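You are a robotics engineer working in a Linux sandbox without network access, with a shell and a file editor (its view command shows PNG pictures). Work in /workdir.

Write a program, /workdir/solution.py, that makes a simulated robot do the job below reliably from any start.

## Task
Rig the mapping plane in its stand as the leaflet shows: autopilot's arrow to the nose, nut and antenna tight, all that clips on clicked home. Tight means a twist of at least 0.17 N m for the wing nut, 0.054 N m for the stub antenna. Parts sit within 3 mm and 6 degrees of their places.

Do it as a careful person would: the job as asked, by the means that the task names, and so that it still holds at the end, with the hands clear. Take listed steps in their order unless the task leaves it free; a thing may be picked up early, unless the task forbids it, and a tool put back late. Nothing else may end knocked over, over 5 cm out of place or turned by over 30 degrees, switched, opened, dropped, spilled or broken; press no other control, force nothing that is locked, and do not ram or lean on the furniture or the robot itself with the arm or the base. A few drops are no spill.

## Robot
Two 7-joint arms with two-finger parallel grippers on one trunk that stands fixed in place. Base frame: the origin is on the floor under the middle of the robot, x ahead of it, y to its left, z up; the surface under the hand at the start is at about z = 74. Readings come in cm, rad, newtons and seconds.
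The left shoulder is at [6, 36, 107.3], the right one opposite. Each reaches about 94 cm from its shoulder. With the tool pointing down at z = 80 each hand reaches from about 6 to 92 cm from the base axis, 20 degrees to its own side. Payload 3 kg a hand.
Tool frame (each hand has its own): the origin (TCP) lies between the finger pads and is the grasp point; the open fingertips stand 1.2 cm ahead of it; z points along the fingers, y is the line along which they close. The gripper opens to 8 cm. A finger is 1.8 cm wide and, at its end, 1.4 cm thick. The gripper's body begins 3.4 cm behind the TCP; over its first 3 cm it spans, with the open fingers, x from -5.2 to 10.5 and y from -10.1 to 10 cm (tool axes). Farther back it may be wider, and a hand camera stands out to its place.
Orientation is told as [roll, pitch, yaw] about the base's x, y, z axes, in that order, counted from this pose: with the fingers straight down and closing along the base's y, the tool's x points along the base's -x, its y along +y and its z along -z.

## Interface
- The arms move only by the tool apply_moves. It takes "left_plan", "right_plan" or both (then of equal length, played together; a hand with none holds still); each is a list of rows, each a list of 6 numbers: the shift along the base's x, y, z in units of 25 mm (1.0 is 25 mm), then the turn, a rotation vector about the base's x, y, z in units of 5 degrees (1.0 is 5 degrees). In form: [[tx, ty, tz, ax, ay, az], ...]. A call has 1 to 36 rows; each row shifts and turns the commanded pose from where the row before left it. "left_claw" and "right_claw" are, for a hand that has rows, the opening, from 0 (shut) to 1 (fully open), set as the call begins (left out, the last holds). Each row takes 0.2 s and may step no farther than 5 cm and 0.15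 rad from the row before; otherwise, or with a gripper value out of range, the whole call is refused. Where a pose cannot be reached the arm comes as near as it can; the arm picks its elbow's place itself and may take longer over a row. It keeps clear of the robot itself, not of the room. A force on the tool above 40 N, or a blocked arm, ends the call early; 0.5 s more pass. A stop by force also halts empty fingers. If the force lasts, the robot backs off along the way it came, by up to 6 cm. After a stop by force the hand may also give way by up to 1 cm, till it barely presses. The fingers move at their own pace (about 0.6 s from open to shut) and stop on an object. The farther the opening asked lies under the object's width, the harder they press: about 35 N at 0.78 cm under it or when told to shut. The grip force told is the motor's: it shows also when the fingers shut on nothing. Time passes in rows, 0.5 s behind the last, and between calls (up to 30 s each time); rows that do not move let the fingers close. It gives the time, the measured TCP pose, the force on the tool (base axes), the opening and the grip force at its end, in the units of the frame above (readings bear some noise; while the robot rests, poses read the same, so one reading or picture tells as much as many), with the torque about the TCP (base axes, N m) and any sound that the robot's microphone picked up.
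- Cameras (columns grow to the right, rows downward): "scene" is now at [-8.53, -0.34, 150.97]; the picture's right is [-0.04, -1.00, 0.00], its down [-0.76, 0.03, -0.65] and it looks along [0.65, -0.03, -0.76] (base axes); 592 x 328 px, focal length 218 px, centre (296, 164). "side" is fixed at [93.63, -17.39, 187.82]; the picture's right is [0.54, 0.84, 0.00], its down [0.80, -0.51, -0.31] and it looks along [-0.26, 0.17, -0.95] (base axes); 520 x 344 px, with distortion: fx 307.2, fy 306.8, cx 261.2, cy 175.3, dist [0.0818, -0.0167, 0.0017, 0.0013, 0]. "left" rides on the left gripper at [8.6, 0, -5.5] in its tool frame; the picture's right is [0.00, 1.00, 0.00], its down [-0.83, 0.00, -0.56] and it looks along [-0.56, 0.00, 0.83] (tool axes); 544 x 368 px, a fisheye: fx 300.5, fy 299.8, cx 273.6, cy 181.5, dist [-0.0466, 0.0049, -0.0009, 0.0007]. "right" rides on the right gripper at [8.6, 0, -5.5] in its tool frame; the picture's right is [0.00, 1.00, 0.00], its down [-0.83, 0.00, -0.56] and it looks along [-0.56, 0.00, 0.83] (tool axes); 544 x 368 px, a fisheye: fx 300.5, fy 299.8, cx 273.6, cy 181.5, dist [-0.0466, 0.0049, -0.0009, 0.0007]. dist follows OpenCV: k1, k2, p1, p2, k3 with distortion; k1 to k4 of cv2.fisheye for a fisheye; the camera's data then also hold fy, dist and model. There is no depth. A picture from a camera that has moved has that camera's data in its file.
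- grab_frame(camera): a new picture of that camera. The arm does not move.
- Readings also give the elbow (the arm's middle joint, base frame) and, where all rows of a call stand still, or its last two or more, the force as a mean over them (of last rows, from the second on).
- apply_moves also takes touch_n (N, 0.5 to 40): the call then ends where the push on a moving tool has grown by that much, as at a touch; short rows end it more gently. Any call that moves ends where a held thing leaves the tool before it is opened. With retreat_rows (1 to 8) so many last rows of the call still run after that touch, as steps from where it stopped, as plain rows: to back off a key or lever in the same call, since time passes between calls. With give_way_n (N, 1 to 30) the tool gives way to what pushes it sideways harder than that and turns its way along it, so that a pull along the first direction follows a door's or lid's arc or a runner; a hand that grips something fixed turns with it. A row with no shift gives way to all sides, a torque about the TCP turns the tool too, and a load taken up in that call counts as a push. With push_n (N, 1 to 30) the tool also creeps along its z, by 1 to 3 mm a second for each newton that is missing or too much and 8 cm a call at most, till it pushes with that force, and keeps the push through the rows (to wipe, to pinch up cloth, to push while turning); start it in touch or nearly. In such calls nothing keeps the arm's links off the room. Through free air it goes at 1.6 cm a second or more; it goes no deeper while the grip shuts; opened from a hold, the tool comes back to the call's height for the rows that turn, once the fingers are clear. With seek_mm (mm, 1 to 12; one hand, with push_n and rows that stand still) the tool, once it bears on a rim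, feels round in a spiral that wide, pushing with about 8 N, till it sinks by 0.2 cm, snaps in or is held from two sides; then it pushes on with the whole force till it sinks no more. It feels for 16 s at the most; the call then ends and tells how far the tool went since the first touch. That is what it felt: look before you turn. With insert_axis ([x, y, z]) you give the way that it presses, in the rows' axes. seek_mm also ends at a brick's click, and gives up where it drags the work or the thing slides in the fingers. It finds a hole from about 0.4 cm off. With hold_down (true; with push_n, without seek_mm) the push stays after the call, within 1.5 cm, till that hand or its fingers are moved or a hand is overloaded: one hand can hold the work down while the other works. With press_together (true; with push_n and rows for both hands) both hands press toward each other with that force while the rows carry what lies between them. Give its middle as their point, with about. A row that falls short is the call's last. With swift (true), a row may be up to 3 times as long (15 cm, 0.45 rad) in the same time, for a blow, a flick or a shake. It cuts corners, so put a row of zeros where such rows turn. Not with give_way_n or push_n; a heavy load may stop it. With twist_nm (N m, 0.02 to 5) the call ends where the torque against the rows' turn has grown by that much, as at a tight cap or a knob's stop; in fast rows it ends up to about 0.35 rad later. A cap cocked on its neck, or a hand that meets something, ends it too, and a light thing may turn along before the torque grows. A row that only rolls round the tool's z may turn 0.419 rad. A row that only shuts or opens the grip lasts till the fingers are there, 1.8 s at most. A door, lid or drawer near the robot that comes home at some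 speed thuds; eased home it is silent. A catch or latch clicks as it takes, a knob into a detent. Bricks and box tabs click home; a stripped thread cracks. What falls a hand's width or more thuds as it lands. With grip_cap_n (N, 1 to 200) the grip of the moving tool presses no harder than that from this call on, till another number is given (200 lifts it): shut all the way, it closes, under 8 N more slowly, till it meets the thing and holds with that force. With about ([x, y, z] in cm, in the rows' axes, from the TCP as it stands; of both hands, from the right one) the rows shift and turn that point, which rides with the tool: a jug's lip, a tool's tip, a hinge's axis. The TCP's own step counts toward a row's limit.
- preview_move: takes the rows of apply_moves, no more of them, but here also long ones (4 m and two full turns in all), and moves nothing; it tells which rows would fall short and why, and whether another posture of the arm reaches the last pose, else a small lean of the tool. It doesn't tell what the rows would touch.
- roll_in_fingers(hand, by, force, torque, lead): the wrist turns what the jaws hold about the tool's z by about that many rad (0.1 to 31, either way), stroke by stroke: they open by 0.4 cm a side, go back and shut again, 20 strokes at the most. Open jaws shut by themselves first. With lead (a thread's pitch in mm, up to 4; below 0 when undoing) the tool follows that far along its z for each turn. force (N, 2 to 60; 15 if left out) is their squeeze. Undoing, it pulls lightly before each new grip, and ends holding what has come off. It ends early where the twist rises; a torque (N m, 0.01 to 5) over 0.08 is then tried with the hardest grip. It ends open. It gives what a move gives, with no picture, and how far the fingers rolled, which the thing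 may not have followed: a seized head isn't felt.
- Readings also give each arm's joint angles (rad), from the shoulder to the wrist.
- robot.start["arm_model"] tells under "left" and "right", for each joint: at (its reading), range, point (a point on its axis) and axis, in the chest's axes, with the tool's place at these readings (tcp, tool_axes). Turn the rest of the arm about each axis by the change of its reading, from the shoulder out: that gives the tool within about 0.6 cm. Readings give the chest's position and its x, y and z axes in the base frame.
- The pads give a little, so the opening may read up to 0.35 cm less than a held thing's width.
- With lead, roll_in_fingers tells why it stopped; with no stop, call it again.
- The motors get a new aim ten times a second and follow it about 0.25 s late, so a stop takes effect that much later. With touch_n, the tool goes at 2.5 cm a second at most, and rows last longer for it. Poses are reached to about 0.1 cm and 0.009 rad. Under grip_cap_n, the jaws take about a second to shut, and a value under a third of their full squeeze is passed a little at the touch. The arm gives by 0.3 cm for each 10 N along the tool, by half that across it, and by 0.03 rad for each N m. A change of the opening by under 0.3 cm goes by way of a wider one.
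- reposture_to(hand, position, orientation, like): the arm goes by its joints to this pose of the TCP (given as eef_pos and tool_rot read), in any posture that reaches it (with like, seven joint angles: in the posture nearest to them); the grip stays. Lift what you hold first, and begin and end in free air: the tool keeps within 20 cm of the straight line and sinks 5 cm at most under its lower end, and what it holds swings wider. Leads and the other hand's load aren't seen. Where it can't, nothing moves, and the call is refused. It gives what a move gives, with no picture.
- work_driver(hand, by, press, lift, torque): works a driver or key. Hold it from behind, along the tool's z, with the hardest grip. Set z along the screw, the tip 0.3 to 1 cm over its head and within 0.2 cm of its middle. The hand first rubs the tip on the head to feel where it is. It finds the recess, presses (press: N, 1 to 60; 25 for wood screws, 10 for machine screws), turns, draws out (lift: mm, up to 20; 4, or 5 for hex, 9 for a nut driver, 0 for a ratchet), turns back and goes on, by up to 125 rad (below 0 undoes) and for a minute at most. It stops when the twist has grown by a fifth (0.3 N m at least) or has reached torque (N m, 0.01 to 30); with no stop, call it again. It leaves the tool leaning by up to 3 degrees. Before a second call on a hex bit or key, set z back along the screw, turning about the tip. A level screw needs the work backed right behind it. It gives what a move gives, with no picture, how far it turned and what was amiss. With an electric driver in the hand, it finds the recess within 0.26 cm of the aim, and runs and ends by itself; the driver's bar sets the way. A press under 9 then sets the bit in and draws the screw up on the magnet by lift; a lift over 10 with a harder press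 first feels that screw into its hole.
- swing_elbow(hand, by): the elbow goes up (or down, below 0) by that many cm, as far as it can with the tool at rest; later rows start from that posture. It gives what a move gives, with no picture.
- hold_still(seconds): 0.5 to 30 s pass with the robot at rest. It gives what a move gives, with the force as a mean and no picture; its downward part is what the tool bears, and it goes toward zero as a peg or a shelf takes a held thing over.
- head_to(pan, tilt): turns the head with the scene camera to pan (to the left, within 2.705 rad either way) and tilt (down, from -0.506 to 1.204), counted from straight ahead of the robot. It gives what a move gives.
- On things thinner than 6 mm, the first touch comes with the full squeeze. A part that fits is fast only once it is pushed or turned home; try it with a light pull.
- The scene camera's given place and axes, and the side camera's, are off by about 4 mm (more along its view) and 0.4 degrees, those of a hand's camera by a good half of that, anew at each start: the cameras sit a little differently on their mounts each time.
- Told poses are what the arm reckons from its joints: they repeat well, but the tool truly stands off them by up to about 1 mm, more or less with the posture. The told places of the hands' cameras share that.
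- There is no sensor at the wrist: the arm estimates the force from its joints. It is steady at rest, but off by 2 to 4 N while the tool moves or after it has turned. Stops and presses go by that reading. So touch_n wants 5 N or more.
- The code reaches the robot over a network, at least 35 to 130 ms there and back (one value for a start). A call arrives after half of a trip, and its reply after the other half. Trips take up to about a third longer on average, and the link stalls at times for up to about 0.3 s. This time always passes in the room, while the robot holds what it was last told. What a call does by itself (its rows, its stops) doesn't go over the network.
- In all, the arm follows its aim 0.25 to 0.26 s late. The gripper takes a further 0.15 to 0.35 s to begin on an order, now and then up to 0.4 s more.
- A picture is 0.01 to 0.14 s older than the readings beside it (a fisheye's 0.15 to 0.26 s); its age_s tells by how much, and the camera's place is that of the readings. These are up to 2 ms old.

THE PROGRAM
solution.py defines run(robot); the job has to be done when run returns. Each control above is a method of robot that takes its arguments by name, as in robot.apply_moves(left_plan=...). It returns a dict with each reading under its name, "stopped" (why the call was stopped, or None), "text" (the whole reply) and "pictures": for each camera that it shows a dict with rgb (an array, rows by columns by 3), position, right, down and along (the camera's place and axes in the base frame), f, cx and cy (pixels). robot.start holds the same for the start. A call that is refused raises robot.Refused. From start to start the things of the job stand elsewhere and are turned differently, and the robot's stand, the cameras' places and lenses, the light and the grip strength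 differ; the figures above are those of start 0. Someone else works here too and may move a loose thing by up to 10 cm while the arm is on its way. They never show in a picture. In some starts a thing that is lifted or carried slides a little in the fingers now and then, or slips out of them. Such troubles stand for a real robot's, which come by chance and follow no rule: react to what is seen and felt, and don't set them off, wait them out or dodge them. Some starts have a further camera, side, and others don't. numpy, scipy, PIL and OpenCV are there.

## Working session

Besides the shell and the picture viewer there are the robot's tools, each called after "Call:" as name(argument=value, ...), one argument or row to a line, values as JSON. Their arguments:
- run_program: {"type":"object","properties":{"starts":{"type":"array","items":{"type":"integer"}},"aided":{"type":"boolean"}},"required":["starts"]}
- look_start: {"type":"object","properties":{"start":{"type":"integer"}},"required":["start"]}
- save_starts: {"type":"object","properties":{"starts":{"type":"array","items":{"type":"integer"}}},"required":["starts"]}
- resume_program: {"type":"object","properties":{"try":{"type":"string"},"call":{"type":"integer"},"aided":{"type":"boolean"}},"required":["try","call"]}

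Start 0 reads:
clock: 0.0
left_eef_pos: [54.49, 27.88, 109.13]
left_tool_rot: [0.0, 0.0, 0.0]
left_force: [0.0, 0.0, 0.0]
left_wrist_torque: [0.0, 0.0, 0.0]
left_gripper_width: 8.0
left_grip_force: 0.0
left_joint angles: [0.101, -0.183, 0.061, 2.224, 0.012, 1.101, 0.155]
left_elbow: [8.31, 35.31, 139.91]
right_eef_pos: [51.59, -14.2, 108.9]
right_tool_rot: [0.002, -0.002, -0.002]
right_force: [0.0, 0.0, 0.0]
right_wrist_torque: [0.0, 0.0, 0.0]
right_gripper_width: 8.0
right_grip_force: 0.0
right_joint angles: [0.34, -0.141, 0.101, 2.183, 0.017, 1.096, 0.435]
right_elbow: [9.2, -33.99, 139.7]
chest position: [0.01, 0.01, 107.3]
chest axes: [[1.0, 0.0, 0.0], [0.0, 1.0, 0.0], [0.0, 0.0, 1.0]]
head pan, tilt: [-0.042, 0.86]
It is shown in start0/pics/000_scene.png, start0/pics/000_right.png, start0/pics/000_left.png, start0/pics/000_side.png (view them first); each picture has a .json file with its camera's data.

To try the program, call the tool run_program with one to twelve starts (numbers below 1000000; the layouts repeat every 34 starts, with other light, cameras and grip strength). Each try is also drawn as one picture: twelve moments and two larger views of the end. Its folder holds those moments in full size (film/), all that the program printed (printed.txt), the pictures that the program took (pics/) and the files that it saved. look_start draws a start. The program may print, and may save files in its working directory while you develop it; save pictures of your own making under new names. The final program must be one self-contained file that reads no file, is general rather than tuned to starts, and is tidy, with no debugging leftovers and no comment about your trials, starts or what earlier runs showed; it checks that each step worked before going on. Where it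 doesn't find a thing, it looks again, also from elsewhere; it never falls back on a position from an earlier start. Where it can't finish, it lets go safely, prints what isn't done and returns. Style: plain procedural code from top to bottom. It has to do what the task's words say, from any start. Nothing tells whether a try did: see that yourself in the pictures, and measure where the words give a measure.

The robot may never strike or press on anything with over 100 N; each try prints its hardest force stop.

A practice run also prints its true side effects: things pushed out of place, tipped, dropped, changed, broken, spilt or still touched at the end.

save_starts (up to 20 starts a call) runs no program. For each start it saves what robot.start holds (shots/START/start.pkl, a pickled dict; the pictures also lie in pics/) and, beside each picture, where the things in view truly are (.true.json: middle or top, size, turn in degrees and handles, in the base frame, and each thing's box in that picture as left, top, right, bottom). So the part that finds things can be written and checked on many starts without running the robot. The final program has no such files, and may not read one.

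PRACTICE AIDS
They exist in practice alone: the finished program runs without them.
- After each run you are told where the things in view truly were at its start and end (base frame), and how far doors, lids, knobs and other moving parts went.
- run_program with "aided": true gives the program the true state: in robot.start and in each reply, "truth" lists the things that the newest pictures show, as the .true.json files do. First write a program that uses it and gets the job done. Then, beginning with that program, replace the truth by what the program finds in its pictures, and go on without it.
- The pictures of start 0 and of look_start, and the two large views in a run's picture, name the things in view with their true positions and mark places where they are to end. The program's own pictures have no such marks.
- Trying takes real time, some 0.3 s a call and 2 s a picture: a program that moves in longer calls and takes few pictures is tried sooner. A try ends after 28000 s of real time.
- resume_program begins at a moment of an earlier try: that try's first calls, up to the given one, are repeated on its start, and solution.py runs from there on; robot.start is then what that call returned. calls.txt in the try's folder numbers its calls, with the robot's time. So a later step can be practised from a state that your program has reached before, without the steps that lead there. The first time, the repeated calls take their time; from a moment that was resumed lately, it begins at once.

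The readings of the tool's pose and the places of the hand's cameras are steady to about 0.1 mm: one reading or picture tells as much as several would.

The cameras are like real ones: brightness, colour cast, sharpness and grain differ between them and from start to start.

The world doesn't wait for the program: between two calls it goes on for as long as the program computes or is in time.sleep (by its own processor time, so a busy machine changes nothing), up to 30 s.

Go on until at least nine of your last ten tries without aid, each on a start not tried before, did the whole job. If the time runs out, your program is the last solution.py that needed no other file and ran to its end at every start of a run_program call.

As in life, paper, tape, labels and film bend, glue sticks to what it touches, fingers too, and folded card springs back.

```bash
cd /workdir; ls -laR . | head -50; cat start0/pics/*.json; nproc; free -g
```

```text
.:
total 16
drwxr-xr-x  4 agent agent 4096 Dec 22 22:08 .
drwxr-xr-x 22 root  root  4096 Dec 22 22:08 ..
drwxr-xr-x  2 agent agent 4096 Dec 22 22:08 pics
drwxr-xr-x  3 agent agent 4096 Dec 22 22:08 start0

./pics:
total 8
drwxr-xr-x 2 agent agent 4096 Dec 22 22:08 .
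drwxr-xr-x 4 agent agent 4096 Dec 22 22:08 ..

./start0:
total 12
drwxr-xr-x 3 agent agent 4096 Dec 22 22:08 .
drwxr-xr-x 4 agent agent 4096 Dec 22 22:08 ..
drwxr-xr-x 2 agent agent 4096 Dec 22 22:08 pics

./start0/pics:
total 1224
drwxr-xr-x 2 agent agent   4096 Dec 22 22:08 .
drwxr-xr-x 3 agent agent   4096 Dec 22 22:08 ..
-rw-r--r-- 1 agent agent    268 Jan  1  1970 000_left.json
-rw-r--r-- 1 agent agent 301735 Jan  1  1970 000_left.png
-rw-r--r-- 1 agent agent    270 Jan  1  1970 000_right.json
-rw-r--r-- 1 agent agent 332478 Jan  1  1970 000_right.png
-rw-r--r-- 1 agent agent    195 Jan  1  1970 000_scene.json
-rw-r--r-- 1 agent agent 305034 Jan  1  1970 000_scene.png
-rw-r--r-- 1 agent agent    274 Jan  1  1970 000_side.json
-rw-r--r-- 1 agent agent 280362 Jan  1  1970 000_side.png
{"position": [45.93, 27.87, 114.53], "right": [0.0003, 1.0, 0.0001], "down": [0.8273, -0.0002, 0.5617], "along": [0.5617, -0.0, -0.8273], "f": 300.5, "cx": 273.6, "cy": 181.5, "fy": 299.8, "dist": [-0.0466, 0.0049, -0.0009, 0.0007], "model": "fisheye", "age_s": 0.184}{"position": [42.96, -14.21, 114.29], "right": [0.0015, 1.0, 0.0016], "down": [0.8262, -0.0022, 0.5634], "along": [0.5634, 0.0005, -0.8262], "f": 300.5, "cx": 273.6, "cy": 181.5, "fy": 299.8, "dist": [-0.0466, 0.0049, -0.0009, 0.0007], "model": "fisheye", "age_s": 0.22}{"position": [-8.53, -0.34, 150.97], "right": [-0.0421, -0.9991, 0.0], "down": [-0.7579, 0.032, -0.6515], "along": [0.651, -0.0275, -0.7586], "f": 218.4, "cx": 296.0, "cy": 164.0, "age_s": 0.022}{"position": [93.63, -17.39, 187.82], "right": [0.5411, 0.8409, 0.0], "down": [0.7992, -0.5143, -0.3111], "along": [-0.2616, 0.1683, -0.9504], "f": 307.2, "cx": 261.2, "cy": 175.3, "fy": 306.8, "dist": [0.0818, -0.0167, 0.0017, 0.0013, 0], "model": "radial", "age_s": 0.065}2
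               total        used        free      shared  buff/cache   available
Mem:               3           0           3           0           0           3
Swap:              0           0           0
```

View /workdir/start0/pics/000_scene.png

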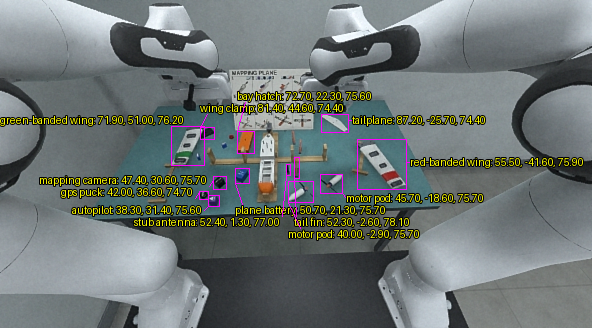

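View /workdir/start0/pics/000_right.png

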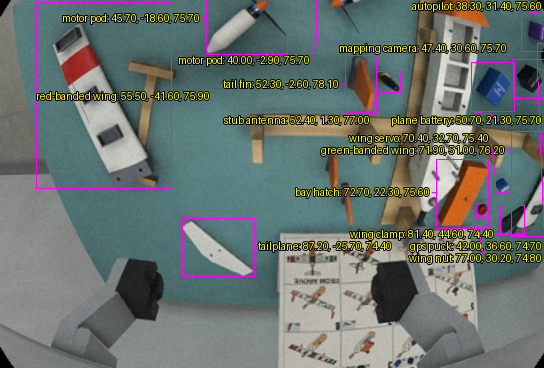

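View /workdir/start0/pics/000_left.png

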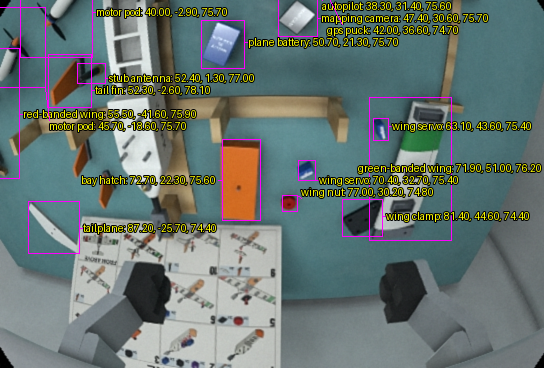

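View /workdir/start0/pics/000_side.png

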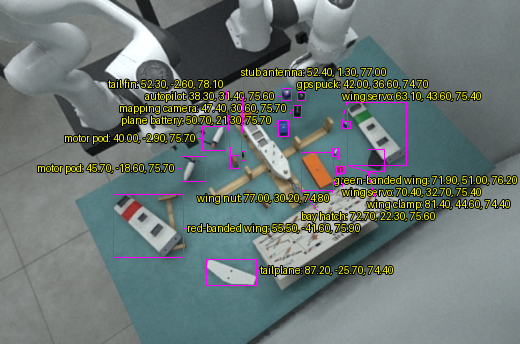

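Call:
save_starts(
  starts=[0,1,2,3,4,5,6,7,8,9,10,11,12,13,14,15,16],
)

```text
shots/0: start.pkl, pics/000_scene.true.json, pics/000_right.true.json, pics/000_left.true.json, pics/000_side.true.json
shots/1: start.pkl, pics/000_scene.true.json, pics/000_right.true.json, pics/000_left.true.json, pics/000_side.true.json
shots/2: start.pkl, pics/000_scene.true.json, pics/000_right.true.json, pics/000_left.true.json, pics/000_side.true.json
shots/3: start.pkl, pics/000_scene.true.json, pics/000_right.true.json, pics/000_left.true.json, pics/000_side.true.json
shots/4: start.pkl, pics/000_scene.true.json, pics/000_right.true.json, pics/000_left.true.json, pics/000_side.true.json
shots/5: start.pkl, pics/000_scene.true.json, pics/000_right.true.json, pics/000_left.true.json, pics/000_side.true.json
shots/6: start.pkl, pics/000_scene.true.json, pics/000_right.true.json, pics/000_left.true.json, pics/000_side.true.json
shots/7: start.pkl, pics/000_scene.true.json, pics/000_right.true.json, pics/000_left.true.json, pics/000_side.true.json
shots/8: start.pkl, pics/000_scene.true.json, pics/000_right.true.json, pics/000_left.true.json, pics/000_side.true.json
shots/9: start.pkl, pics/000_scene.true.json, pics/000_right.true.json, pics/000_left.true.json, pics/000_side.true.json
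shots/10: start.pkl, pics/000_scene.true.json, pics/000_right.true.json, pics/000_left.true.json, pics/000_side.true.json
shots/11: start.pkl, pics/000_scene.true.json, pics/000_right.true.json, pics/000_left.true.json, pics/000_side.true.json
shots/12: start.pkl, pics/000_scene.true.json, pics/000_right.true.json, pics/000_left.true.json, pics/000_side.true.json
shots/13: start.pkl, pics/000_scene.true.json, pics/000_right.true.json, pics/000_left.true.json, pics/000_side.true.json
shots/14: start.pkl, pics/000_scene.true.json, pics/000_right.true.json, pics/000_left.true.json, pics/000_side.true.json
shots/15: start.pkl, pics/000_scene.true.json, pics/000_right.true.json, pics/000_left.true.json, pics/000_side.true.json
shots/16: start.pkl, pics/000_scene.true.json, pics/000_right.true.json, pics/000_left.true.json, pics/000_side.true.json
```

Call:
save_starts(
  starts=[17,18,19,20,21,22,23,24,25,26,27,28,29,30,31,32,33],
)

```text
shots/17: start.pkl, pics/000_scene.true.json, pics/000_right.true.json, pics/000_left.true.json, pics/000_side.true.json
shots/18: start.pkl, pics/000_scene.true.json, pics/000_right.true.json, pics/000_left.true.json, pics/000_side.true.json
shots/19: start.pkl, pics/000_scene.true.json, pics/000_right.true.json, pics/000_left.true.json, pics/000_side.true.json
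shots/20: start.pkl, pics/000_scene.true.json, pics/000_right.true.json, pics/000_left.true.json, pics/000_side.true.json
shots/21: start.pkl, pics/000_scene.true.json, pics/000_right.true.json, pics/000_left.true.json, pics/000_side.true.json
shots/22: start.pkl, pics/000_scene.true.json, pics/000_right.true.json, pics/000_left.true.json, pics/000_side.true.json
shots/23: start.pkl, pics/000_scene.true.json, pics/000_right.true.json, pics/000_left.true.json, pics/000_side.true.json
shots/24: start.pkl, pics/000_scene.true.json, pics/000_right.true.json, pics/000_left.true.json, pics/000_side.true.json
shots/25: start.pkl, pics/000_scene.true.json, pics/000_right.true.json, pics/000_left.true.json, pics/000_side.true.json
shots/26: start.pkl, pics/000_scene.true.json, pics/000_right.true.json, pics/000_left.true.json, pics/000_side.true.json
shots/27: start.pkl, pics/000_scene.true.json, pics/000_right.true.json, pics/000_left.true.json, pics/000_side.true.json
shots/28: start.pkl, pics/000_scene.true.json, pics/000_right.true.json, pics/000_left.true.json, pics/000_side.true.json
shots/29: start.pkl, pics/000_scene.true.json, pics/000_right.true.json, pics/000_left.true.json, pics/000_side.true.json
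shots/30: start.pkl, pics/000_scene.true.json, pics/000_right.true.json, pics/000_left.true.json, pics/000_side.true.json
shots/31: start.pkl, pics/000_scene.true.json, pics/000_right.true.json, pics/000_left.true.json, pics/000_side.true.json
shots/32: start.pkl, pics/000_scene.true.json, pics/000_right.true.json, pics/000_left.true.json, pics/000_side.true.json
shots/33: start.pkl, pics/000_scene.true.json, pics/000_right.true.json, pics/000_left.true.json, pics/000_side.true.json
```

```bash
cd /workdir; ls -la shots/0 shots/0/pics; cat shots/0/pics/000_side.true.json; python3 -c "
import pickle
d=pickle.load(open('shots/0/start.pkl','rb'))
for k,v in d.items():
    if k=='pictures':
        for c,p in v.items(): print(c,{a:(b if a!='rgb' else b.shape) for a,b in p.items()})
    else: print(k,v)
"; python3 -V; pip list 2>/dev/null
```

```text
shots/0:
total 2284
drwxr-xr-x  3 agent agent    4096 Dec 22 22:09 .
drwxr-xr-x 36 agent agent    4096 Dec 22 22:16 ..
drwxr-xr-x  2 agent agent    4096 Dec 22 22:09 pics
-rw-r--r--  1 agent agent 2325718 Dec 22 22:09 start.pkl

shots/0/pics:
total 1200
drwxr-xr-x 2 agent agent   4096 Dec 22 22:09 .
drwxr-xr-x 3 agent agent   4096 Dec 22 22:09 ..
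-rw-r--r-- 1 agent agent    268 Jan  1  1970 000_left.json
-rw-r--r-- 1 agent agent 285846 Jan  1  1970 000_left.png
-rw-r--r-- 1 agent agent   2597 Jan  1  1970 000_left.true.json
-rw-r--r-- 1 agent agent    270 Jan  1  1970 000_right.json
-rw-r--r-- 1 agent agent 325904 Jan  1  1970 000_right.png
-rw-r--r-- 1 agent agent   2576 Jan  1  1970 000_right.true.json
-rw-r--r-- 1 agent agent    195 Jan  1  1970 000_scene.json
-rw-r--r-- 1 agent agent 300765 Jan  1  1970 000_scene.png
-rw-r--r-- 1 agent agent   2533 Jan  1  1970 000_scene.true.json
-rw-r--r-- 1 agent agent    274 Jan  1  1970 000_side.json
-rw-r--r-- 1 agent agent 268352 Jan  1  1970 000_side.png
-rw-r--r-- 1 agent agent   2618 Jan  1  1970 000_side.true.json
{"time_s": 0.0, "things": [{"name": "plane battery", "centre": [50.7, 21.3, 75.7], "size": [3.2, 5.2, 3.4], "yaw": -116.0, "tilt": 0, "foot_top_z": [74.0, 77.4], "box": [278, 120, 288, 136]}, {"name": "mapping camera", "centre": [47.4, 30.6, 75.7], "size": [3.6, 3.0, 3.4], "yaw": -39.0, "tilt": 0, "foot_top_z": [74.0, 77.4], "box": [293, 105, 301, 117]}, {"name": "autopilot", "centre": [38.3, 31.4, 75.6], "size": [3.0, 2.8, 3.3], "yaw": 179.0, "tilt": 0, "foot_top_z": [74.0, 77.3], "box": [281, 88, 291, 100]}, {"name": "red-banded wing", "centre": [55.5, -41.6, 75.9], "size": [27.5, 8.8, 2.2], "yaw": -162.0, "tilt": 4, "foot_top_z": [73.9, 78.0], "box": [113, 194, 183, 257]}, {"name": "wing servo", "centre": [63.1, 43.6, 75.4], "size": [1.2, 2.3, 2.7], "yaw": 111.0, "tilt": 0, "foot_top_z": [74.0, 76.7], "box": [342, 121, 350, 128]}, {"name": "green-banded wing", "centre": [71.9, 51.0, 76.2], "size": [27.5, 8.8, 2.2], "yaw": -1.0, "tilt": 3, "foot_top_z": [74.4, 78.0], "box": [347, 102, 406, 165]}, {"name": "wing servo", "centre": [70.4, 32.7, 75.4], "size":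 [1.2, 2.3, 2.7], "yaw": -147.0, "tilt": 0, "foot_top_z": [74.0, 76.7], "box": [332, 148, 338, 156]}, {"name": "wing clamp", "centre": [81.4, 44.6, 74.4], "size": [5.4, 7.6, 0.8], "yaw": -145.0, "tilt": 0, "foot_top_z": [74.0, 74.8], "box": [367, 149, 384, 171]}, {"name": "tailplane", "centre": [87.2, -25.7, 74.4], "size": [17.6, 5.0, 0.8], "yaw": 38.0, "tilt": 0, "foot_top_z": [74.0, 74.8], "box": [206, 259, 256, 285]}, {"name": "bay hatch", "centre": [72.7, 22.3, 75.6], "size": [5.6, 13.8, 3.3], "yaw": -95.0, "tilt": 0, "foot_top_z": [74.0, 77.3], "box": [301, 152, 333, 190]}, {"name": "gps puck", "centre": [42.0, 36.6, 74.7], "size": [3.2, 3.2, 1.4], "yaw": 3.0, "tilt": 0, "foot_top_z": [74.0, 75.4], "box": [297, 92, 305, 100]}, {"name": "wing nut", "centre": [77.0, 30.2, 74.8], "size": [2.5, 2.5, 1.5], "yaw": -60.0, "tilt": 0, "foot_top_z": [74.0, 75.5], "box": [336, 166, 344, 173]}, {"name": "tail fin", "centre": [52.3, -2.6, 78.1], "size": [1.8, 5.3, 8.2], "yaw": -97.0, "tilt": 0, "foot_top_z": [74.0, 82.2], "box": [230, 155, 239, 168]}, {"name": "stub antenna", "centre": [52.4, 1.3, 77.0], "size": [1.7, 1.7, 6.0], "yaw": 23.0, "tilt": 0, "foot_top_z": [74.0, 80.0], "box": [241, 151, 245, 160]}, {"name": "motor pod", "centre": [40.0, -2.9, 75.7], "size": [10.0, 9.9, 3.4], "yaw": 35.0, "tilt": 0, "foot_top_z": [74.0, 77.3], "box": [202, 126, 225, 150]}, {"name": "motor pod", "centre": [45.7, -18.6, 75.7], "size": [10.0, 9.9, 3.4], "yaw": -140.0, "tilt": 0, "foot_top_z": [74.0, 77.3], "box": [181, 156, 205, 181]}]}stopped None
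text clock: 0.0
left_eef_pos: [54.49, 27.88, 109.13]
left_tool_rot: [0.0, 0.0, 0.0]
left_force: [0.0, 0.0, 0.0]
left_wrist_torque: [0.0, 0.0, 0.0]
left_gripper_width: 8.0
left_grip_force: 0.0
left_joint angles: [0.101, -0.183, 0.061, 2.224, 0.012, 1.101, 0.155]
left_elbow: [8.31, 35.31, 139.91]
right_eef_pos: [51.59, -14.2, 108.9]
right_tool_rot: [0.002, -0.002, -0.002]
right_force: [0.0, 0.0, 0.0]
right_wrist_torque: [0.0, 0.0, 0.0]
right_gripper_width: 8.0
right_grip_force: 0.0
right_joint angles: [0.34, -0.141, 0.101, 2.183, 0.017, 1.096, 0.435]
right_elbow: [9.2, -33.99, 139.7]
chest position: [0.01, 0.01, 107.3]
chest axes: [[1.0, 0.0, 0.0], [0.0, 1.0, 0.0], [0.0, 0.0, 1.0]]
head pan, tilt: [-0.042, 0.86]
clock 0.0
left_eef_pos [54.49, 27.88, 109.13]
left_tool_rot [0.0, 0.0, 0.0]
left_force [0.0, 0.0, 0.0]
left_wrist_torque [0.0, 0.0, 0.0]
left_gripper_width 8.0
left_grip_force 0.0
left_joint angles [0.101, -0.183, 0.061, 2.224, 0.012, 1.101, 0.155]
left_elbow [8.31, 35.31, 139.91]
right_eef_pos [51.59, -14.2, 108.9]
right_tool_rot [0.002, -0.002, -0.002]
right_force [0.0, 0.0, 0.0]
right_wrist_torque [0.0, 0.0, 0.0]
right_gripper_width 8.0
right_grip_force 0.0
right_joint angles [0.34, -0.141, 0.101, 2.183, 0.017, 1.096, 0.435]
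right_elbow [9.2, -33.99, 139.7]
chest position [0.01, 0.01, 107.3]
chest axes [[1.0, 0.0, 0.0], [0.0, 1.0, 0.0], [0.0, 0.0, 1.0]]
head pan, tilt [-0.042, 0.86]
scene {'position': array([ -8.53,  -0.34, 150.97]), 'right': array([-0.0421, -0.9991,  0.    ]), 'down': array([-0.7579,  0.032 , -0.6515]), 'along': array([ 0.651 , -0.0275, -0.7586]), 'f': 218.4, 'cx': 296.0, 'cy': 164.0, 'age_s': 0.022, 'rgb': (328, 592, 3)}
right {'position': array([ 42.96, -14.21, 114.29]), 'right': array([0.0015, 1.    , 0.0016]), 'down': array([ 0.8262, -0.0022,  0.5634]), 'along': array([ 5.634e-01,  5.000e-04, -8.262e-01]), 'f': 300.5, 'cx': 273.6, 'cy': 181.5, 'fy': 299.8, 'dist': array([-0.0466,  0.0049, -0.0009,  0.0007]), 'model': 'fisheye', 'age_s': 0.22, 'rgb': (368, 544, 3)}
left {'position': array([ 45.93,  27.87, 114.53]), 'right': array([3.e-04, 1.e+00, 1.e-04]), 'down': array([ 8.273e-01, -2.000e-04,  5.617e-01]), 'along': array([ 0.5617, -0.    , -0.8273]), 'f': 300.5, 'cx': 273.6, 'cy': 181.5, 'fy': 299.8, 'dist': array([-0.0466,  0.0049, -0.0009,  0.0007]), 'model': 'fisheye', 'age_s': 0.184, 'rgb': (368, 544, 3)}
side {'position': array([ 93.63, -17.39, 187.82]), 'right': array([0.5411, 0.8409, 0.    ]), 'down': array([ 0.7992, -0.5143, -0.3111]), 'along': array([-0.2616,  0.1683, -0.9504]), 'f': 307.2, 'cx': 261.2, 'cy': 175.3, 'fy': 306.8, 'dist': array([ 0.0818, -0.0167,  0.0017,  0.0013,  0.    ]), 'model': 'radial', 'age_s': 0.065, 'rgb': (344, 520, 3)}
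arm_model {'left': {'at': [0.1014, -0.18256, 0.06126, 2.22303, 0.01274, 1.10095, 0.15603], 'range': [[-2.86234, 2.86234], [-1.72788, 1.72788], [-2.86234, 2.86234], [0.10472, 3.03687], [-2.86234, 2.86234], [-0.57596, 3.12414], [-3.64774, 2.07694]], 'point': [[6.0, 36.0, 0.0], [6.0, 36.0, 0.0], [0.29, 36.58, 31.08], [8.3, 35.26, 32.57], [45.79, 29.26, 22.53], [45.79, 29.26, 22.53], [54.49, 27.89, 11.83]], 'axis': [[0.0, 0.0, -1.0], [0.1011, 0.9949, 0.0], [0.1806, -0.0184, -0.9834], [0.1608, 0.9869, 0.0111], [-0.8807, 0.1384, 0.4529], [0.1552, 0.9879, -0.0002], [0.0002, 0.0002, 1.0]], 'slides': [False, False, False, False, False, False, False], 'tcp': [54.48, 27.89, 1.83], 'tool_axes': [[-1.0, -0.0002, 0.0002], [-0.0002, 1.0, -0.0002], [-0.0002, -0.0002, -1.0]]}, 'right': {'at': [0.33982, -0.14067, 0.1021, 2.18341, 0.01693, 1.09607, 0.43424], 'range': [[-2.86234, 2.86234], [-1.72788, 1.72788], [-2.86234, 2.86234], [0.10472, 3.03687], [-2.86234, 2.86234], [-0.57596, 3.12414], [-3.64774, 2.07694]], 'point': [[6.0, -36.0, 0.0], [6.0, -36.0, 0.0], [1.82, -37.48, 31.29], [9.2, -33.98, 32.44], [43.58, -17.92, 22.3], [43.58, -17.92, 22.3], [51.59, -14.21, 11.62]], 'axis': [[0.0, 0.0, 1.0], [-0.3333, 0.9428, 0.0], [-0.1322, -0.0467, 0.9901], [-0.4267, 0.9043, -0.0143], [0.808, 0.374, -0.4553], [-0.4197, 0.9077, 0.0008], [0.0015, 0.0016, -1.0]], 'slides': [False, False, False, False, False, False, False], 'tcp': [51.6, -14.19, 1.62], 'tool_axes': [[-1.0, 0.0011, -0.0015], [0.0011, 1.0, 0.0016], [0.0015, 0.0016, -1.0]]}}
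Python 3.13.15
```

```bash
cd /workdir; python3 -c "
import numpy,scipy,cv2,PIL
print(numpy.__version__,scipy.__version__,cv2.__version__,PIL.__version__)
try:
  import matplotlib; print('mpl')
except Exception as e: print(e)
try:
  import torch; print('torch')
except Exception as e: print(e)
try:
  import numba; print('numba')
except Exception as e: print(e)
"; which gcc g++ cc clang; 
cat > tr.py <<'E'
import json,glob,pickle
def truth(s):
    d={}
    for f in glob.glob(f'/workdir/shots/{s}/pics/*.true.json'):
        for t in json.load(open(f))['things']:
            d[(t['name'],tuple(t['centre']))]=t
    return sorted(d.values(),key=lambda t:t['name'])
if __name__=='__main__':
    names={}
    for s in range(34):
        T=truth(s)
        st=pickle.load(open(f'shots/{s}/start.pkl','rb'))
        print(s,len(T),list(st['pictures']),st['left_eef_pos'],st['right_eef_pos'],st['pictures']['left']['f'],st['pictures']['left']['rgb'].shape,st['pictures']['left'].get('model'),st['pictures']['scene']['rgb'].shape,st['pictures']['scene']['f'],st['chest position'])
        for t in T: names.setdefault(t['name'],[]).append((s,t))
    for n,l in names.items():
        print(n,set(tuple(t['size']) for s,t in l),set(k for s,t in l for k in t))
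        print('   ',' '.join(f"{s}:({t['centre'][0]:.0f},{t['centre'][1]:.0f},{t['centre'][2]:.1f}|{t['yaw']:.0f},{t['tilt']})" for s,t in l if s<12))
E
python3 tr.py
```

```text
2.3.5 1.16.1 4.12.0 12.3.0
No module named 'matplotlib'
No module named 'torch'
No module named 'numba'
0 16 ['scene', 'right', 'left', 'side'] [54.49, 27.88, 109.13] [51.59, -14.2, 108.9] 300.5 (368, 544, 3) fisheye (328, 592, 3) 218.4 [0.01, 0.01, 107.3]
1 16 ['scene', 'right', 'left', 'side'] [63.65, 11.11, 104.52] [46.52, -22.46, 108.69] 300.5 (368, 544, 3) fisheye (328, 592, 3) 203.3 [0.01, -0.01, 107.31]
2 16 ['scene', 'right', 'left', 'side'] [40.6, 6.5, 111.55] [55.4, -32.11, 103.45] 300.5 (368, 544, 3) fisheye (328, 592, 3) 234.5 [-0.0, -0.0, 107.29]
3 16 ['scene', 'right', 'left', 'side'] [56.69, 12.41, 109.02] [60.2, -32.51, 105.25] 300.5 (368, 544, 3) fisheye (328, 592, 3) 239.9 [-0.0, 0.01, 107.28]
4 16 ['scene', 'right', 'left', 'side'] [54.82, 22.55, 113.37] [50.85, -30.52, 112.47] 300.5 (368, 544, 3) fisheye (328, 592, 3) 202.6 [-0.01, 0.01, 107.29]
5 16 ['scene', 'right', 'left', 'side'] [59.5, 27.81, 107.69] [57.95, -25.03, 102.62] 300.5 (368, 544, 3) fisheye (328, 592, 3) 206.4 [0.01, 0.0, 107.31]
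6 16 ['scene', 'right', 'left', 'side'] [49.87, 21.85, 103.08] [56.0, -23.24, 113.35] 300.5 (368, 544, 3) fisheye (328, 592, 3) 251.0 [0.01, -0.0, 107.3]
7 16 ['scene', 'right', 'left', 'side'] [56.29, 20.29, 106.69] [50.48, -28.49, 110.26] 300.5 (368, 544, 3) fisheye (328, 592, 3) 253.7 [-0.0, -0.01, 107.31]
8 16 ['scene', 'right', 'left', 'side'] [50.67, 12.55, 111.45] [48.58, -28.88, 106.67] 300.5 (368, 544, 3) fisheye (328, 592, 3) 201.7 [-0.0, -0.0, 107.3]
9 16 ['scene', 'right', 'left', 'side'] [54.7, 26.29, 109.99] [52.28, -17.82, 105.96] 300.5 (368, 544, 3) fisheye (328, 592, 3) 210.1 [-0.0, -0.0, 107.3]
10 16 ['scene', 'right', 'left', 'side'] [56.69, 26.61, 106.66] [60.58, -27.99, 109.56] 300.5 (368, 544, 3) fisheye (328, 592, 3) 233.8 [-0.01, -0.0, 107.3]
11 16 ['scene', 'right', 'left', 'side'] [64.3, 18.03, 105.77] [53.03, -32.39, 108.4] 300.5 (368, 544, 3) fisheye (328, 592, 3) 255.1 [-0.02, 0.0, 107.3]
12 16 ['scene', 'right', 'left', 'side'] [47.63, 22.23, 104.02] [57.88, -33.73, 110.28] 300.5 (368, 544, 3) fisheye (328, 592, 3) 206.7 [-0.02, 0.03, 107.3]
13 16 ['scene', 'right', 'left', 'side'] [57.11, 22.41, 109.85] [58.8, -36.36, 104.13] 300.5 (368, 544, 3) fisheye (328, 592, 3) 203.4 [0.01, 0.0, 107.3]
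14 16 ['scene', 'right', 'left', 'side'] [56.29, 9.01, 112.87] [51.42, -33.43, 109.7] 300.5 (368, 544, 3) fisheye (328, 592, 3) 270.2 [0.01, 0.01, 107.29]
15 16 ['scene', 'right', 'left', 'side'] [48.21, 22.12, 106.44] [57.06, -19.83, 107.89] 300.5 (368, 544, 3) fisheye (328, 592, 3) 227.7 [-0.01, 0.01, 107.29]
16 16 ['scene', 'right', 'left', 'side'] [67.81, 14.05, 104.95] [44.73, -27.81, 106.92] 300.5 (368, 544, 3) fisheye (328, 592, 3) 221.7 [-0.0, -0.0, 107.3]
17 16 ['scene', 'right', 'left', 'side'] [57.64, 28.61, 110.55] [55.08, -21.04, 111.74] 300.5 (368, 544, 3) fisheye (328, 592, 3) 242.4 [0.01, -0.0, 107.3]
18 16 ['scene', 'right', 'left', 'side'] [52.12, 21.9, 109.79] [50.25, -22.03, 112.41] 300.5 (368, 544, 3) fisheye (328, 592, 3) 208.1 [-0.01, -0.0, 107.3]
19 16 ['scene', 'right', 'left', 'side'] [61.31, 21.31, 102.96] [51.14, -16.32, 103.93] 300.5 (368, 544, 3) fisheye (328, 592, 3) 216.8 [-0.01, 0.01, 107.29]
20 16 ['scene', 'right', 'left', 'side'] [48.2, 5.74, 103.1] [40.39, -36.03, 112.43] 300.5 (368, 544, 3) fisheye (328, 592, 3) 220.3 [-0.01, 0.0, 107.29]
21 16 ['scene', 'right', 'left', 'side'] [66.5, 19.65, 104.38] [49.47, -21.0, 110.51] 300.5 (368, 544, 3) fisheye (328, 592, 3) 203.0 [0.0, -0.01, 107.3]
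22 16 ['scene', 'right', 'left', 'side'] [63.67, 14.84, 110.52] [49.37, -24.54, 108.49] 300.5 (368, 544, 3) fisheye (328, 592, 3) 216.1 [-0.01, 0.0, 107.3]
23 16 ['scene', 'right', 'left', 'side'] [47.86, 22.95, 107.69] [62.11, -24.69, 112.88] 300.5 (368, 544, 3) fisheye (328, 592, 3) 202.2 [-0.01, 0.01, 107.31]
24 16 ['scene', 'right', 'left', 'side'] [56.71, 29.93, 111.54] [53.92, -13.61, 104.41] 300.5 (368, 544, 3) fisheye (328, 592, 3) 226.7 [-0.0, -0.0, 107.31]
25 16 ['scene', 'right', 'left', 'side'] [52.06, 12.91, 105.31] [53.45, -39.7, 112.19] 300.5 (368, 544, 3) fisheye (328, 592, 3) 263.6 [0.0, 0.02, 107.3]
26 16 ['scene', 'right', 'left', 'side'] [52.88, 11.85, 105.5] [52.2, -31.51, 104.98] 300.5 (368, 544, 3) fisheye (328, 592, 3) 209.6 [0.0, 0.0, 107.3]
27 16 ['scene', 'right', 'left', 'side'] [66.38, 19.93, 109.01] [50.56, -23.45, 103.63] 300.5 (368, 544, 3) fisheye (328, 592, 3) 265.0 [0.01, -0.02, 107.3]
28 16 ['scene', 'right', 'left', 'side'] [54.65, 23.85, 112.18] [48.72, -26.97, 111.65] 300.5 (368, 544, 3) fisheye (328, 592, 3) 222.3 [-0.0, -0.0, 107.3]
29 16 ['scene', 'right', 'left', 'side'] [54.9, 12.8, 104.38] [47.98, -30.84, 105.67] 300.5 (368, 544, 3) fisheye (328, 592, 3) 195.7 [-0.01, 0.0, 107.29]
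30 16 ['scene', 'right', 'left', 'side'] [40.83, 4.71, 109.09] [48.23, -32.99, 107.55] 300.5 (368, 544, 3) fisheye (328, 592, 3) 224.1 [0.02, -0.01, 107.29]
31 16 ['scene', 'right', 'left', 'side'] [61.05, 29.01, 102.54] [54.78, -23.44, 105.95] 300.5 (368, 544, 3) fisheye (328, 592, 3) 210.7 [0.01, 0.0, 107.3]
32 16 ['scene', 'right', 'left', 'side'] [52.1, 31.43, 103.71] [56.41, -12.25, 112.36] 300.5 (368, 544, 3) fisheye (328, 592, 3) 217.7 [-0.01, -0.0, 107.28]
33 16 ['scene', 'right', 'left', 'side'] [60.35, 23.17, 110.14] [57.69, -30.55, 112.14] 300.5 (368, 544, 3) fisheye (328, 592, 3) 199.5 [0.0, 0.0, 107.3]
autopilot {(3.0, 2.8, 3.3)} {'size', 'centre', 'name', 'foot_top_z', 'box', 'tilt', 'yaw'}
    0:(38,31,75.6|179,0) 1:(44,7,75.6|10,0) 2:(42,29,75.6|-15,0) 3:(46,23,75.6|-93,0) 4:(46,27,75.6|-82,0) 5:(36,23,75.6|178,0) 6:(49,15,75.6|-160,0) 7:(55,15,75.6|164,0) 8:(52,11,75.6|53,0) 9:(39,29,75.6|165,0) 10:(33,35,75.6|15,0) 11:(70,22,75.6|170,0)
bay hatch {(5.6, 13.8, 3.3)} {'size', 'centre', 'name', 'foot_top_z', 'box', 'tilt', 'yaw'}
    0:(73,22,75.6|-95,0) 1:(69,22,75.6|15,0) 2:(71,12,75.6|-176,0) 3:(68,46,75.6|-100,0) 4:(78,17,75.6|-1,0) 5:(65,44,75.6|-99,0) 6:(76,33,75.6|63,0) 7:(91,31,75.6|133,0) 8:(75,9,75.6|-103,0) 9:(69,46,75.6|-172,0) 10:(60,17,75.6|-92,0) 11:(77,19,75.6|-2,0)
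gps puck {(3.2, 3.2, 1.4)} {'size', 'centre', 'name', 'foot_top_z', 'box', 'tilt', 'yaw'}
    0:(42,37,74.7|3,0) 1:(49,13,74.7|-85,0) 2:(57,25,74.7|139,0) 3:(40,29,74.7|-60,0) 4:(49,14,74.7|-119,0) 5:(42,16,74.7|-137,0) 6:(42,24,74.7|-68,0) 8:(40,30,74.7|-12,0) 9:(36,18,74.7|5,0) 10:(38,12,74.7|-126,0) 11:(58,48,74.7|68,0)
green-banded wing {(27.5, 8.8, 2.2)} {'size', 'centre', 'name', 'foot_top_z', 'box', 'tilt', 'yaw'}
    0:(72,51,76.2|-1,3) 1:(80,41,76.1|-169,4) 2:(82,34,76.2|168,8) 3:(40,46,75.9|-169,4) 4:(45,44,76.7|-8,0) 5:(42,59,76.0|-46,5) 6:(46,42,76.4|91,9) 7:(58,36,76.6|-106,1) 8:(64,42,76.2|-36,5) 9:(50,50,75.6|87,2) 10:(54,54,76.4|-165,5) 11:(72,37,76.1|-11,4)
mapping camera {(3.6, 3.0, 3.4)} {'size', 'centre', 'name', 'foot_top_z', 'box', 'tilt', 'yaw'}
    0:(47,31,75.7|-39,0) 1:(52,20,75.7|-76,0) 2:(54,7,75.7|131,0) 3:(66,23,75.7|92,0) 4:(39,9,75.7|-29,0) 5:(34,15,75.7|-151,0) 6:(81,19,75.7|-132,0) 7:(72,6,75.7|76,0) 8:(47,3,75.7|128,0) 9:(46,22,75.7|-112,0) 10:(40,30,75.7|63,0) 11:(68,6,75.7|116,0)
motor pod {(10.0, 9.9, 3.4)} {'size', 'centre', 'name', 'foot_top_z', 'box', 'tilt', 'yaw'}
    0:(40,-3,75.7|35,0) 0:(46,-19,75.7|-140,0) 1:(40,-16,75.7|54,0) 1:(42,-35,75.7|-86,0) 2:(50,-17,75.7|11,0) 2:(48,-32,75.7|-90,0) 3:(32,-13,75.7|160,0) 3:(46,-28,75.7|18,0) 4:(43,-11,75.7|-94,0) 4:(46,-30,75.7|41,0) 5:(30,-8,75.7|-116,0) 5:(45,-18,75.7|131,0) 6:(39,-13,75.7|0,0) 6:(45,-25,75.7|-85,0) 7:(60,-19,75.7|-103,0) 7:(44,-22,75.7|105,0) 8:(41,-18,75.7|109,0) 8:(55,-22,75.7|87,0) 9:(33,-3,75.7|164,0) 9:(40,-17,75.7|-99,0) 10:(42,-8,75.7|117,0) 10:(41,-25,75.7|-148,0) 11:(41,-22,75.7|-122,0) 11:(56,-29,75.7|160,0)
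plane battery {(3.2, 5.2, 3.4)} {'size', 'centre', 'name', 'foot_top_z', 'box', 'tilt', 'yaw'}
    0:(51,21,75.7|-116,0) 1:(40,28,75.7|30,0) 2:(58,14,75.7|76,0) 3:(45,18,75.7|-84,0) 4:(42,16,75.7|-50,0) 5:(40,30,75.7|-53,0) 6:(41,10,75.7|-35,0) 7:(48,8,75.7|-165,0) 8:(49,23,75.7|-88,0) 9:(61,32,75.7|158,0) 10:(43,21,75.7|10,0) 11:(49,12,75.7|-6,0)
red-banded wing {(27.5, 8.8, 2.2)} {'size', 'centre', 'name', 'foot_top_z', 'box', 'tilt', 'yaw'}
    0:(56,-42,75.9|-162,4) 1:(61,-56,76.3|-123,5) 2:(53,-49,76.3|17,21) 3:(54,-53,75.9|-58,4) 4:(61,-48,75.5|89,2) 5:(45,-39,76.0|-17,4) 6:(52,-53,76.5|124,14) 7:(65,-51,76.7|141,0) 8:(49,-52,76.1|28,17) 9:(47,-39,76.1|-85,10) 10:(56,-40,76.6|-6,6) 11:(51,-50,76.2|-8,5)
stub antenna {(1.7, 1.7, 6.0)} {'size', 'centre', 'name', 'foot_top_z', 'box', 'tilt', 'yaw'}
    0:(52,1,77.0|23,0) 1:(65,-14,77.0|-149,0) 2:(62,-24,77.0|135,0) 3:(58,-31,77.0|119,0) 4:(67,-7,77.0|149,0) 5:(61,-3,77.0|8,0) 6:(72,-11,77.0|-71,0) 7:(48,-31,77.0|-19,0) 8:(53,-32,77.0|95,0) 9:(46,-8,77.0|110,0) 10:(64,-4,77.0|-134,0) 11:(64,-17,77.0|-111,0)
tail fin {(1.8, 5.3, 8.2)} {'size', 'centre', 'name', 'foot_top_z', 'box', 'tilt', 'yaw'}
    0:(52,-3,78.1|-97,0) 1:(61,-35,78.1|-78,0) 2:(85,-11,78.1|89,0) 3:(84,-30,78.1|-58,0) 4:(52,-10,78.1|165,0) 5:(81,-19,78.1|-152,0) 6:(48,-9,78.1|-47,0) 7:(78,-14,78.1|-27,0) 8:(66,-15,78.1|138,0) 9:(64,-22,78.1|-82,0) 10:(54,-26,78.1|-159,0) 11:(85,-43,78.1|-21,0)
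tailplane {(17.6, 5.0, 0.8)} {'size', 'centre', 'name', 'foot_top_z', 'box', 'tilt', 'yaw'}
    0:(87,-26,74.4|38,0) 1:(78,-31,74.4|-86,0) 2:(84,-40,74.4|81,0) 3:(75,-22,74.4|-90,0) 4:(80,-38,74.4|-57,0) 5:(66,-30,74.4|81,0) 6:(79,-40,74.4|122,0) 7:(89,-34,74.4|29,0) 8:(72,-38,74.4|-75,0) 9:(85,-20,74.4|176,0) 10:(76,-27,74.4|-159,0) 11:(80,-23,74.4|-94,0)
wing clamp {(5.4, 7.6, 0.8)} {'size', 'centre', 'name', 'foot_top_z', 'box', 'tilt', 'yaw'}
    0:(81,45,74.4|-145,0) 1:(79,12,74.4|171,0) 2:(84,14,74.4|0,0) 3:(73,26,74.4|164,0) 4:(91,32,74.4|-96,0) 5:(64,17,74.4|-146,0) 6:(71,14,74.4|-147,0) 7:(76,16,74.4|128,0) 8:(75,19,74.4|-149,0) 9:(63,22,74.4|-113,0) 10:(58,30,74.4|153,0) 11:(71,-14,74.4|-95,0)
wing nut {(2.5, 2.5, 1.5)} {'size', 'centre', 'name', 'foot_top_z', 'box', 'tilt', 'yaw'}
    0:(77,30,74.8|-60,0) 1:(70,5,74.7|76,0) 2:(78,33,74.8|50,2) 3:(64,28,74.7|-7,0) 4:(68,11,74.7|90,0) 5:(42,40,74.7|26,0) 6:(73,46,74.7|-65,0) 7:(57,5,74.7|3,0) 8:(67,18,74.7|-81,0) 9:(64,-1,74.7|27,0) 10:(69,27,74.7|-31,0) 11:(75,6,74.7|82,0)
wing servo {(1.2, 2.3, 2.7)} {'size', 'centre', 'name', 'foot_top_z', 'box', 'tilt', 'yaw'}
    0:(63,44,75.4|111,0) 0:(70,33,75.4|-147,0) 1:(69,11,75.4|124,0) 1:(50,30,75.4|-97,0) 2:(71,-12,75.4|129,0) 2:(58,44,75.4|-16,0) 3:(50,10,75.4|62,0) 3:(37,18,75.4|8,0) 4:(40,30,75.4|77,0) 4:(38,25,75.4|21,0) 5:(55,17,75.4|11,0) 5:(55,27,75.4|-94,0) 6:(64,19,75.4|144,0) 6:(35,27,75.4|-140,0) 7:(76,6,75.4|92,0) 7:(50,-13,75.4|-106,0) 8:(47,13,75.4|59,0) 8:(54,4,75.4|-56,0) 9:(46,-3,75.4|145,0) 9:(75,27,75.4|-93,0) 10:(28,21,75.4|-46,0) 10:(71,35,75.4|-174,0) 11:(54,20,75.4|-159,0) 11:(45,27,75.4|156,0)
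winglet {(1.2, 4.7, 5.5)} {'size', 'centre', 'name', 'foot_top_z', 'box', 'tilt', 'yaw'}
    7:(73,-21,76.7|-114,0)which: no gcc in (/usr/local/sbin:/usr/local/bin:/usr/sbin:/usr/bin:/sbin:/bin)
which: no g++ in (/usr/local/sbin:/usr/local/bin:/usr/sbin:/usr/bin:/sbin:/bin)
which: no cc in (/usr/local/sbin:/usr/local/bin:/usr/sbin:/usr/bin:/sbin:/bin)
which: no clang in (/usr/local/sbin:/usr/local/bin:/usr/sbin:/usr/bin:/sbin:/bin)
```

```bash
cd /workdir; mkdir -p v; cat > up.py <<'E'
import sys,cv2,numpy as np
# up.py out scale file[:x0,y0,x1,y1][:r] ...
out=sys.argv[1]; sc=float(sys.argv[2]); cols=int(sys.argv[3]); ims=[]
for a in sys.argv[4:]:
    p=a.split(':'); im=cv2.imread(p[0])
    for q in p[1:]:
        if q=='r': im=im[::-1,::-1]
        else:
            x0,y0,x1,y1=map(int,q.split(',')); im=im[y0:y1,x0:x1]
    ims.append(cv2.resize(im,None,fx=sc,fy=sc,interpolation=cv2.INTER_CUBIC if sc>=1 else cv2.INTER_AREA))
H=max(i.shape[0] for i in ims); W=max(i.shape[1] for i in ims)
rows=-(-len(ims)//cols)
o=np.zeros((H*rows,W*cols,3),np.uint8)
for k,i in enumerate(ims): o[k//cols*H:k//cols*H+i.shape[0],k%cols*W:k%cols*W+i.shape[1]]=i
cv2.imwrite(out,o)
E
python3 up.py v/a.png 4 1 shots/0/pics/000_scene.png:130,60,450,230 shots/0/pics/000_side.png:100,80,420,300
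```

```text
(no output)
```

View /workdir/v/a.png

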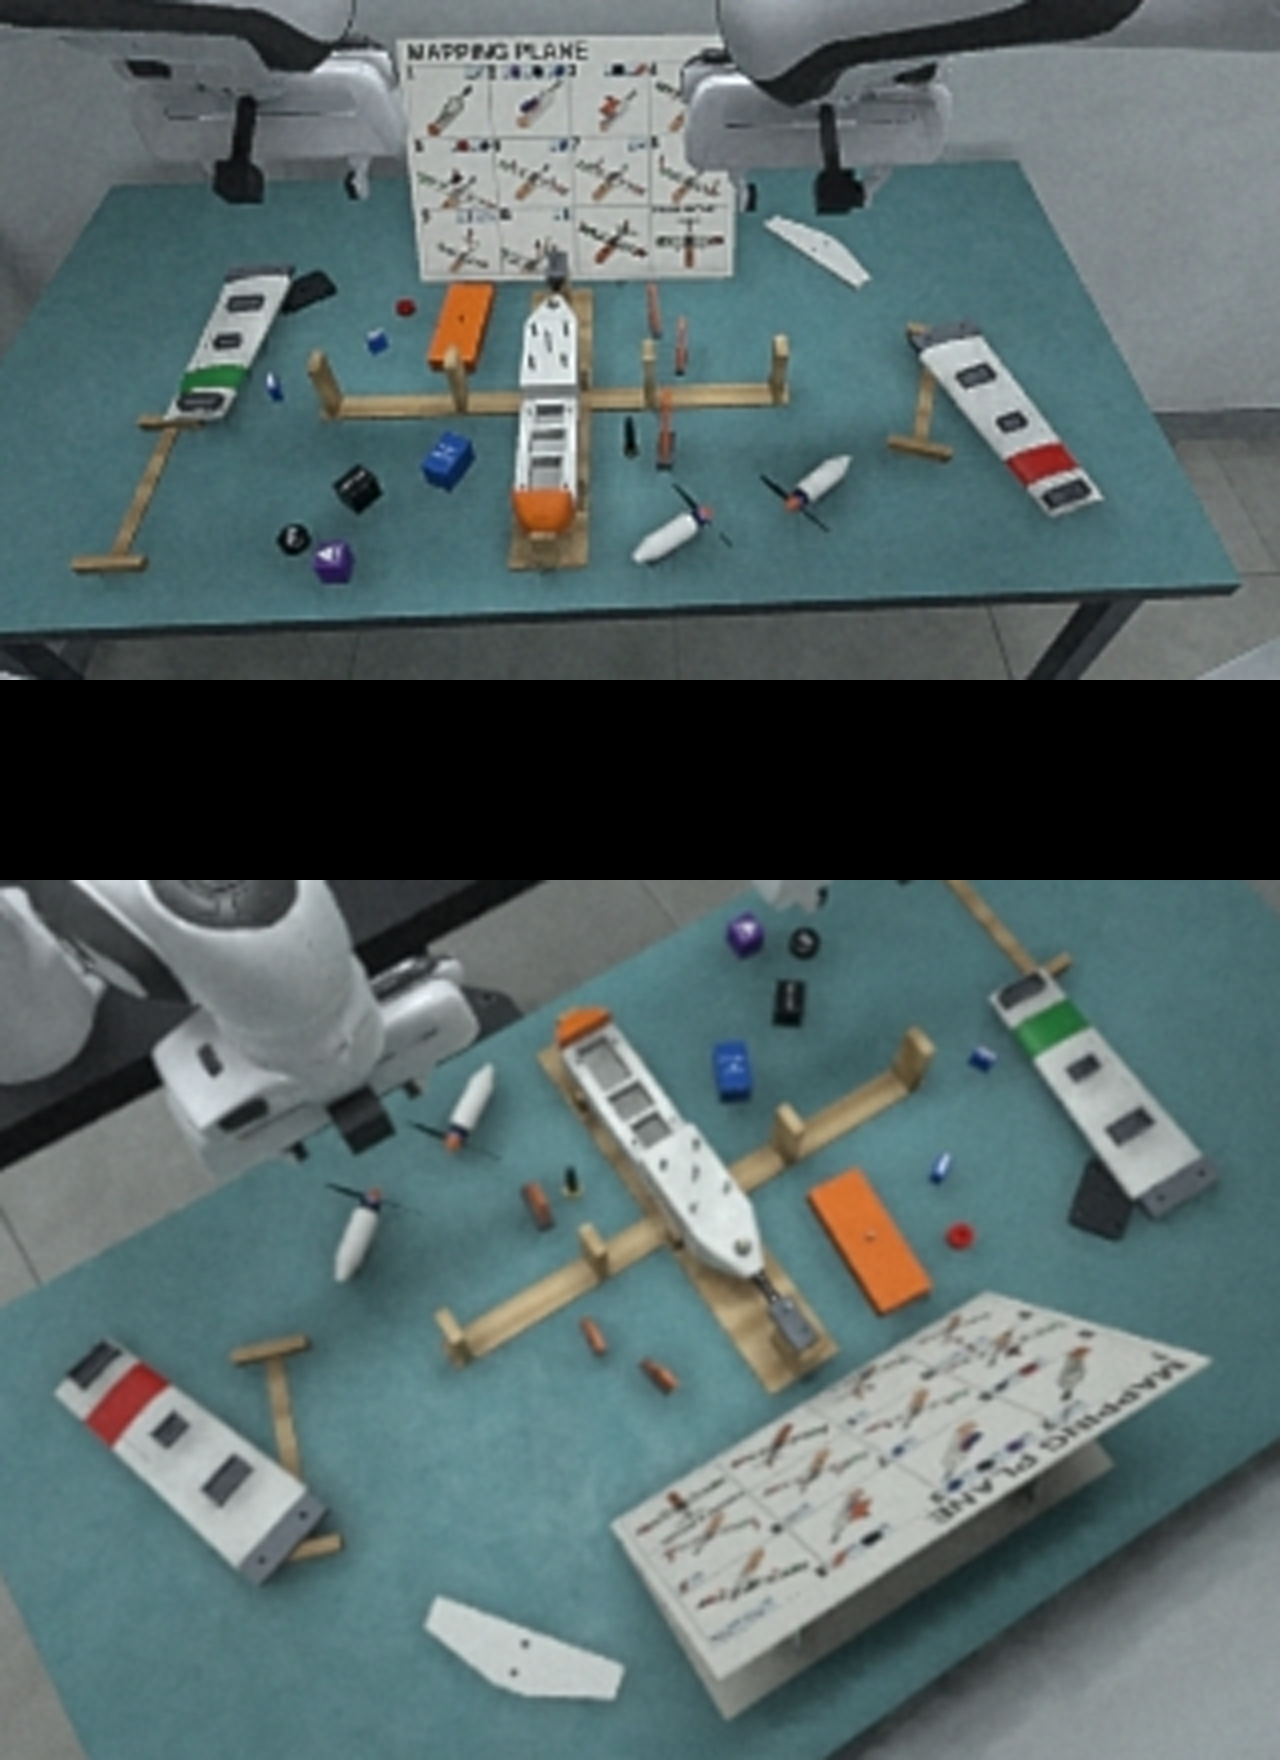

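```bash
cd /workdir; cat > cam.py <<'E'
import numpy as np, cv2, json
def load(png):
    c=json.load(open(png[:-4]+'.json')); c['rgb']=cv2.imread(png)[:,:,::-1].copy()
    for k in ('position','right','down','along'): c[k]=np.array(c[k],float)
    return c
def project(c,P):
    P=np.asarray(P,float)-c['position']
    x=P@c['right']; y=P@c['down']; z=P@c['along']
    fy=c.get('fy',c['f'])
    if c.get('model')=='fisheye':
        r=np.hypot(x,y)+1e-12; t=np.arctan2(r,z); k=c['dist']
        td=t*(1+k[0]*t**2+k[1]*t**4+k[2]*t**6+k[3]*t**8)
        return np.stack([c['f']*td*x/r+c['cx'],fy*td*y/r+c['cy']],-1)
    z=np.maximum(z,1e-6); x=x/z;y=y/z
    if 'dist' in c:
        k1,k2,p1,p2,k3=c['dist']; r2=np.minimum(x*x+y*y,2.5); g=1+k1*r2+k2*r2**2+k3*r2**3
        x,y=x*g+2*p1*x*y+p2*(r2+2*x*x),y*g+p1*(r2+2*y*y)+2*p2*x*y
    return np.stack([c['f']*x+c['cx'],fy*y+c['cy']],-1)
def ortho(c,x0,x1,y0,y1,z,res):
    xs=np.arange(x1,x0,-res); ys=np.arange(y1,y0,-res)
    X,Y=np.meshgrid(xs,ys,indexing='ij')
    uv=project(c,np.stack([X,Y,X*0+z],-1)).astype(np.float32)
    return cv2.remap(c['rgb'],uv[...,0],uv[...,1],cv2.INTER_CUBIC)
E
python3 -c "
from cam import *
for g in range(3):
    ims=[]
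    for s in range(g*12,g*12+12):
        c=load(f'shots/{s%34}/pics/000_side.png'); o=ortho(c,15,115,-80,80,75,0.3)[:,:,::-1].copy()
        cv2.putText(o,str(s),(5,25),0,0.8,(0,255,255),2); ims.append(o)
    cv2.imwrite(f'v/lay{g}.png',np.vstack([np.hstack(ims[i*3:i*3+3]) for i in range(4)]))
"
```

```text
(no output)
```

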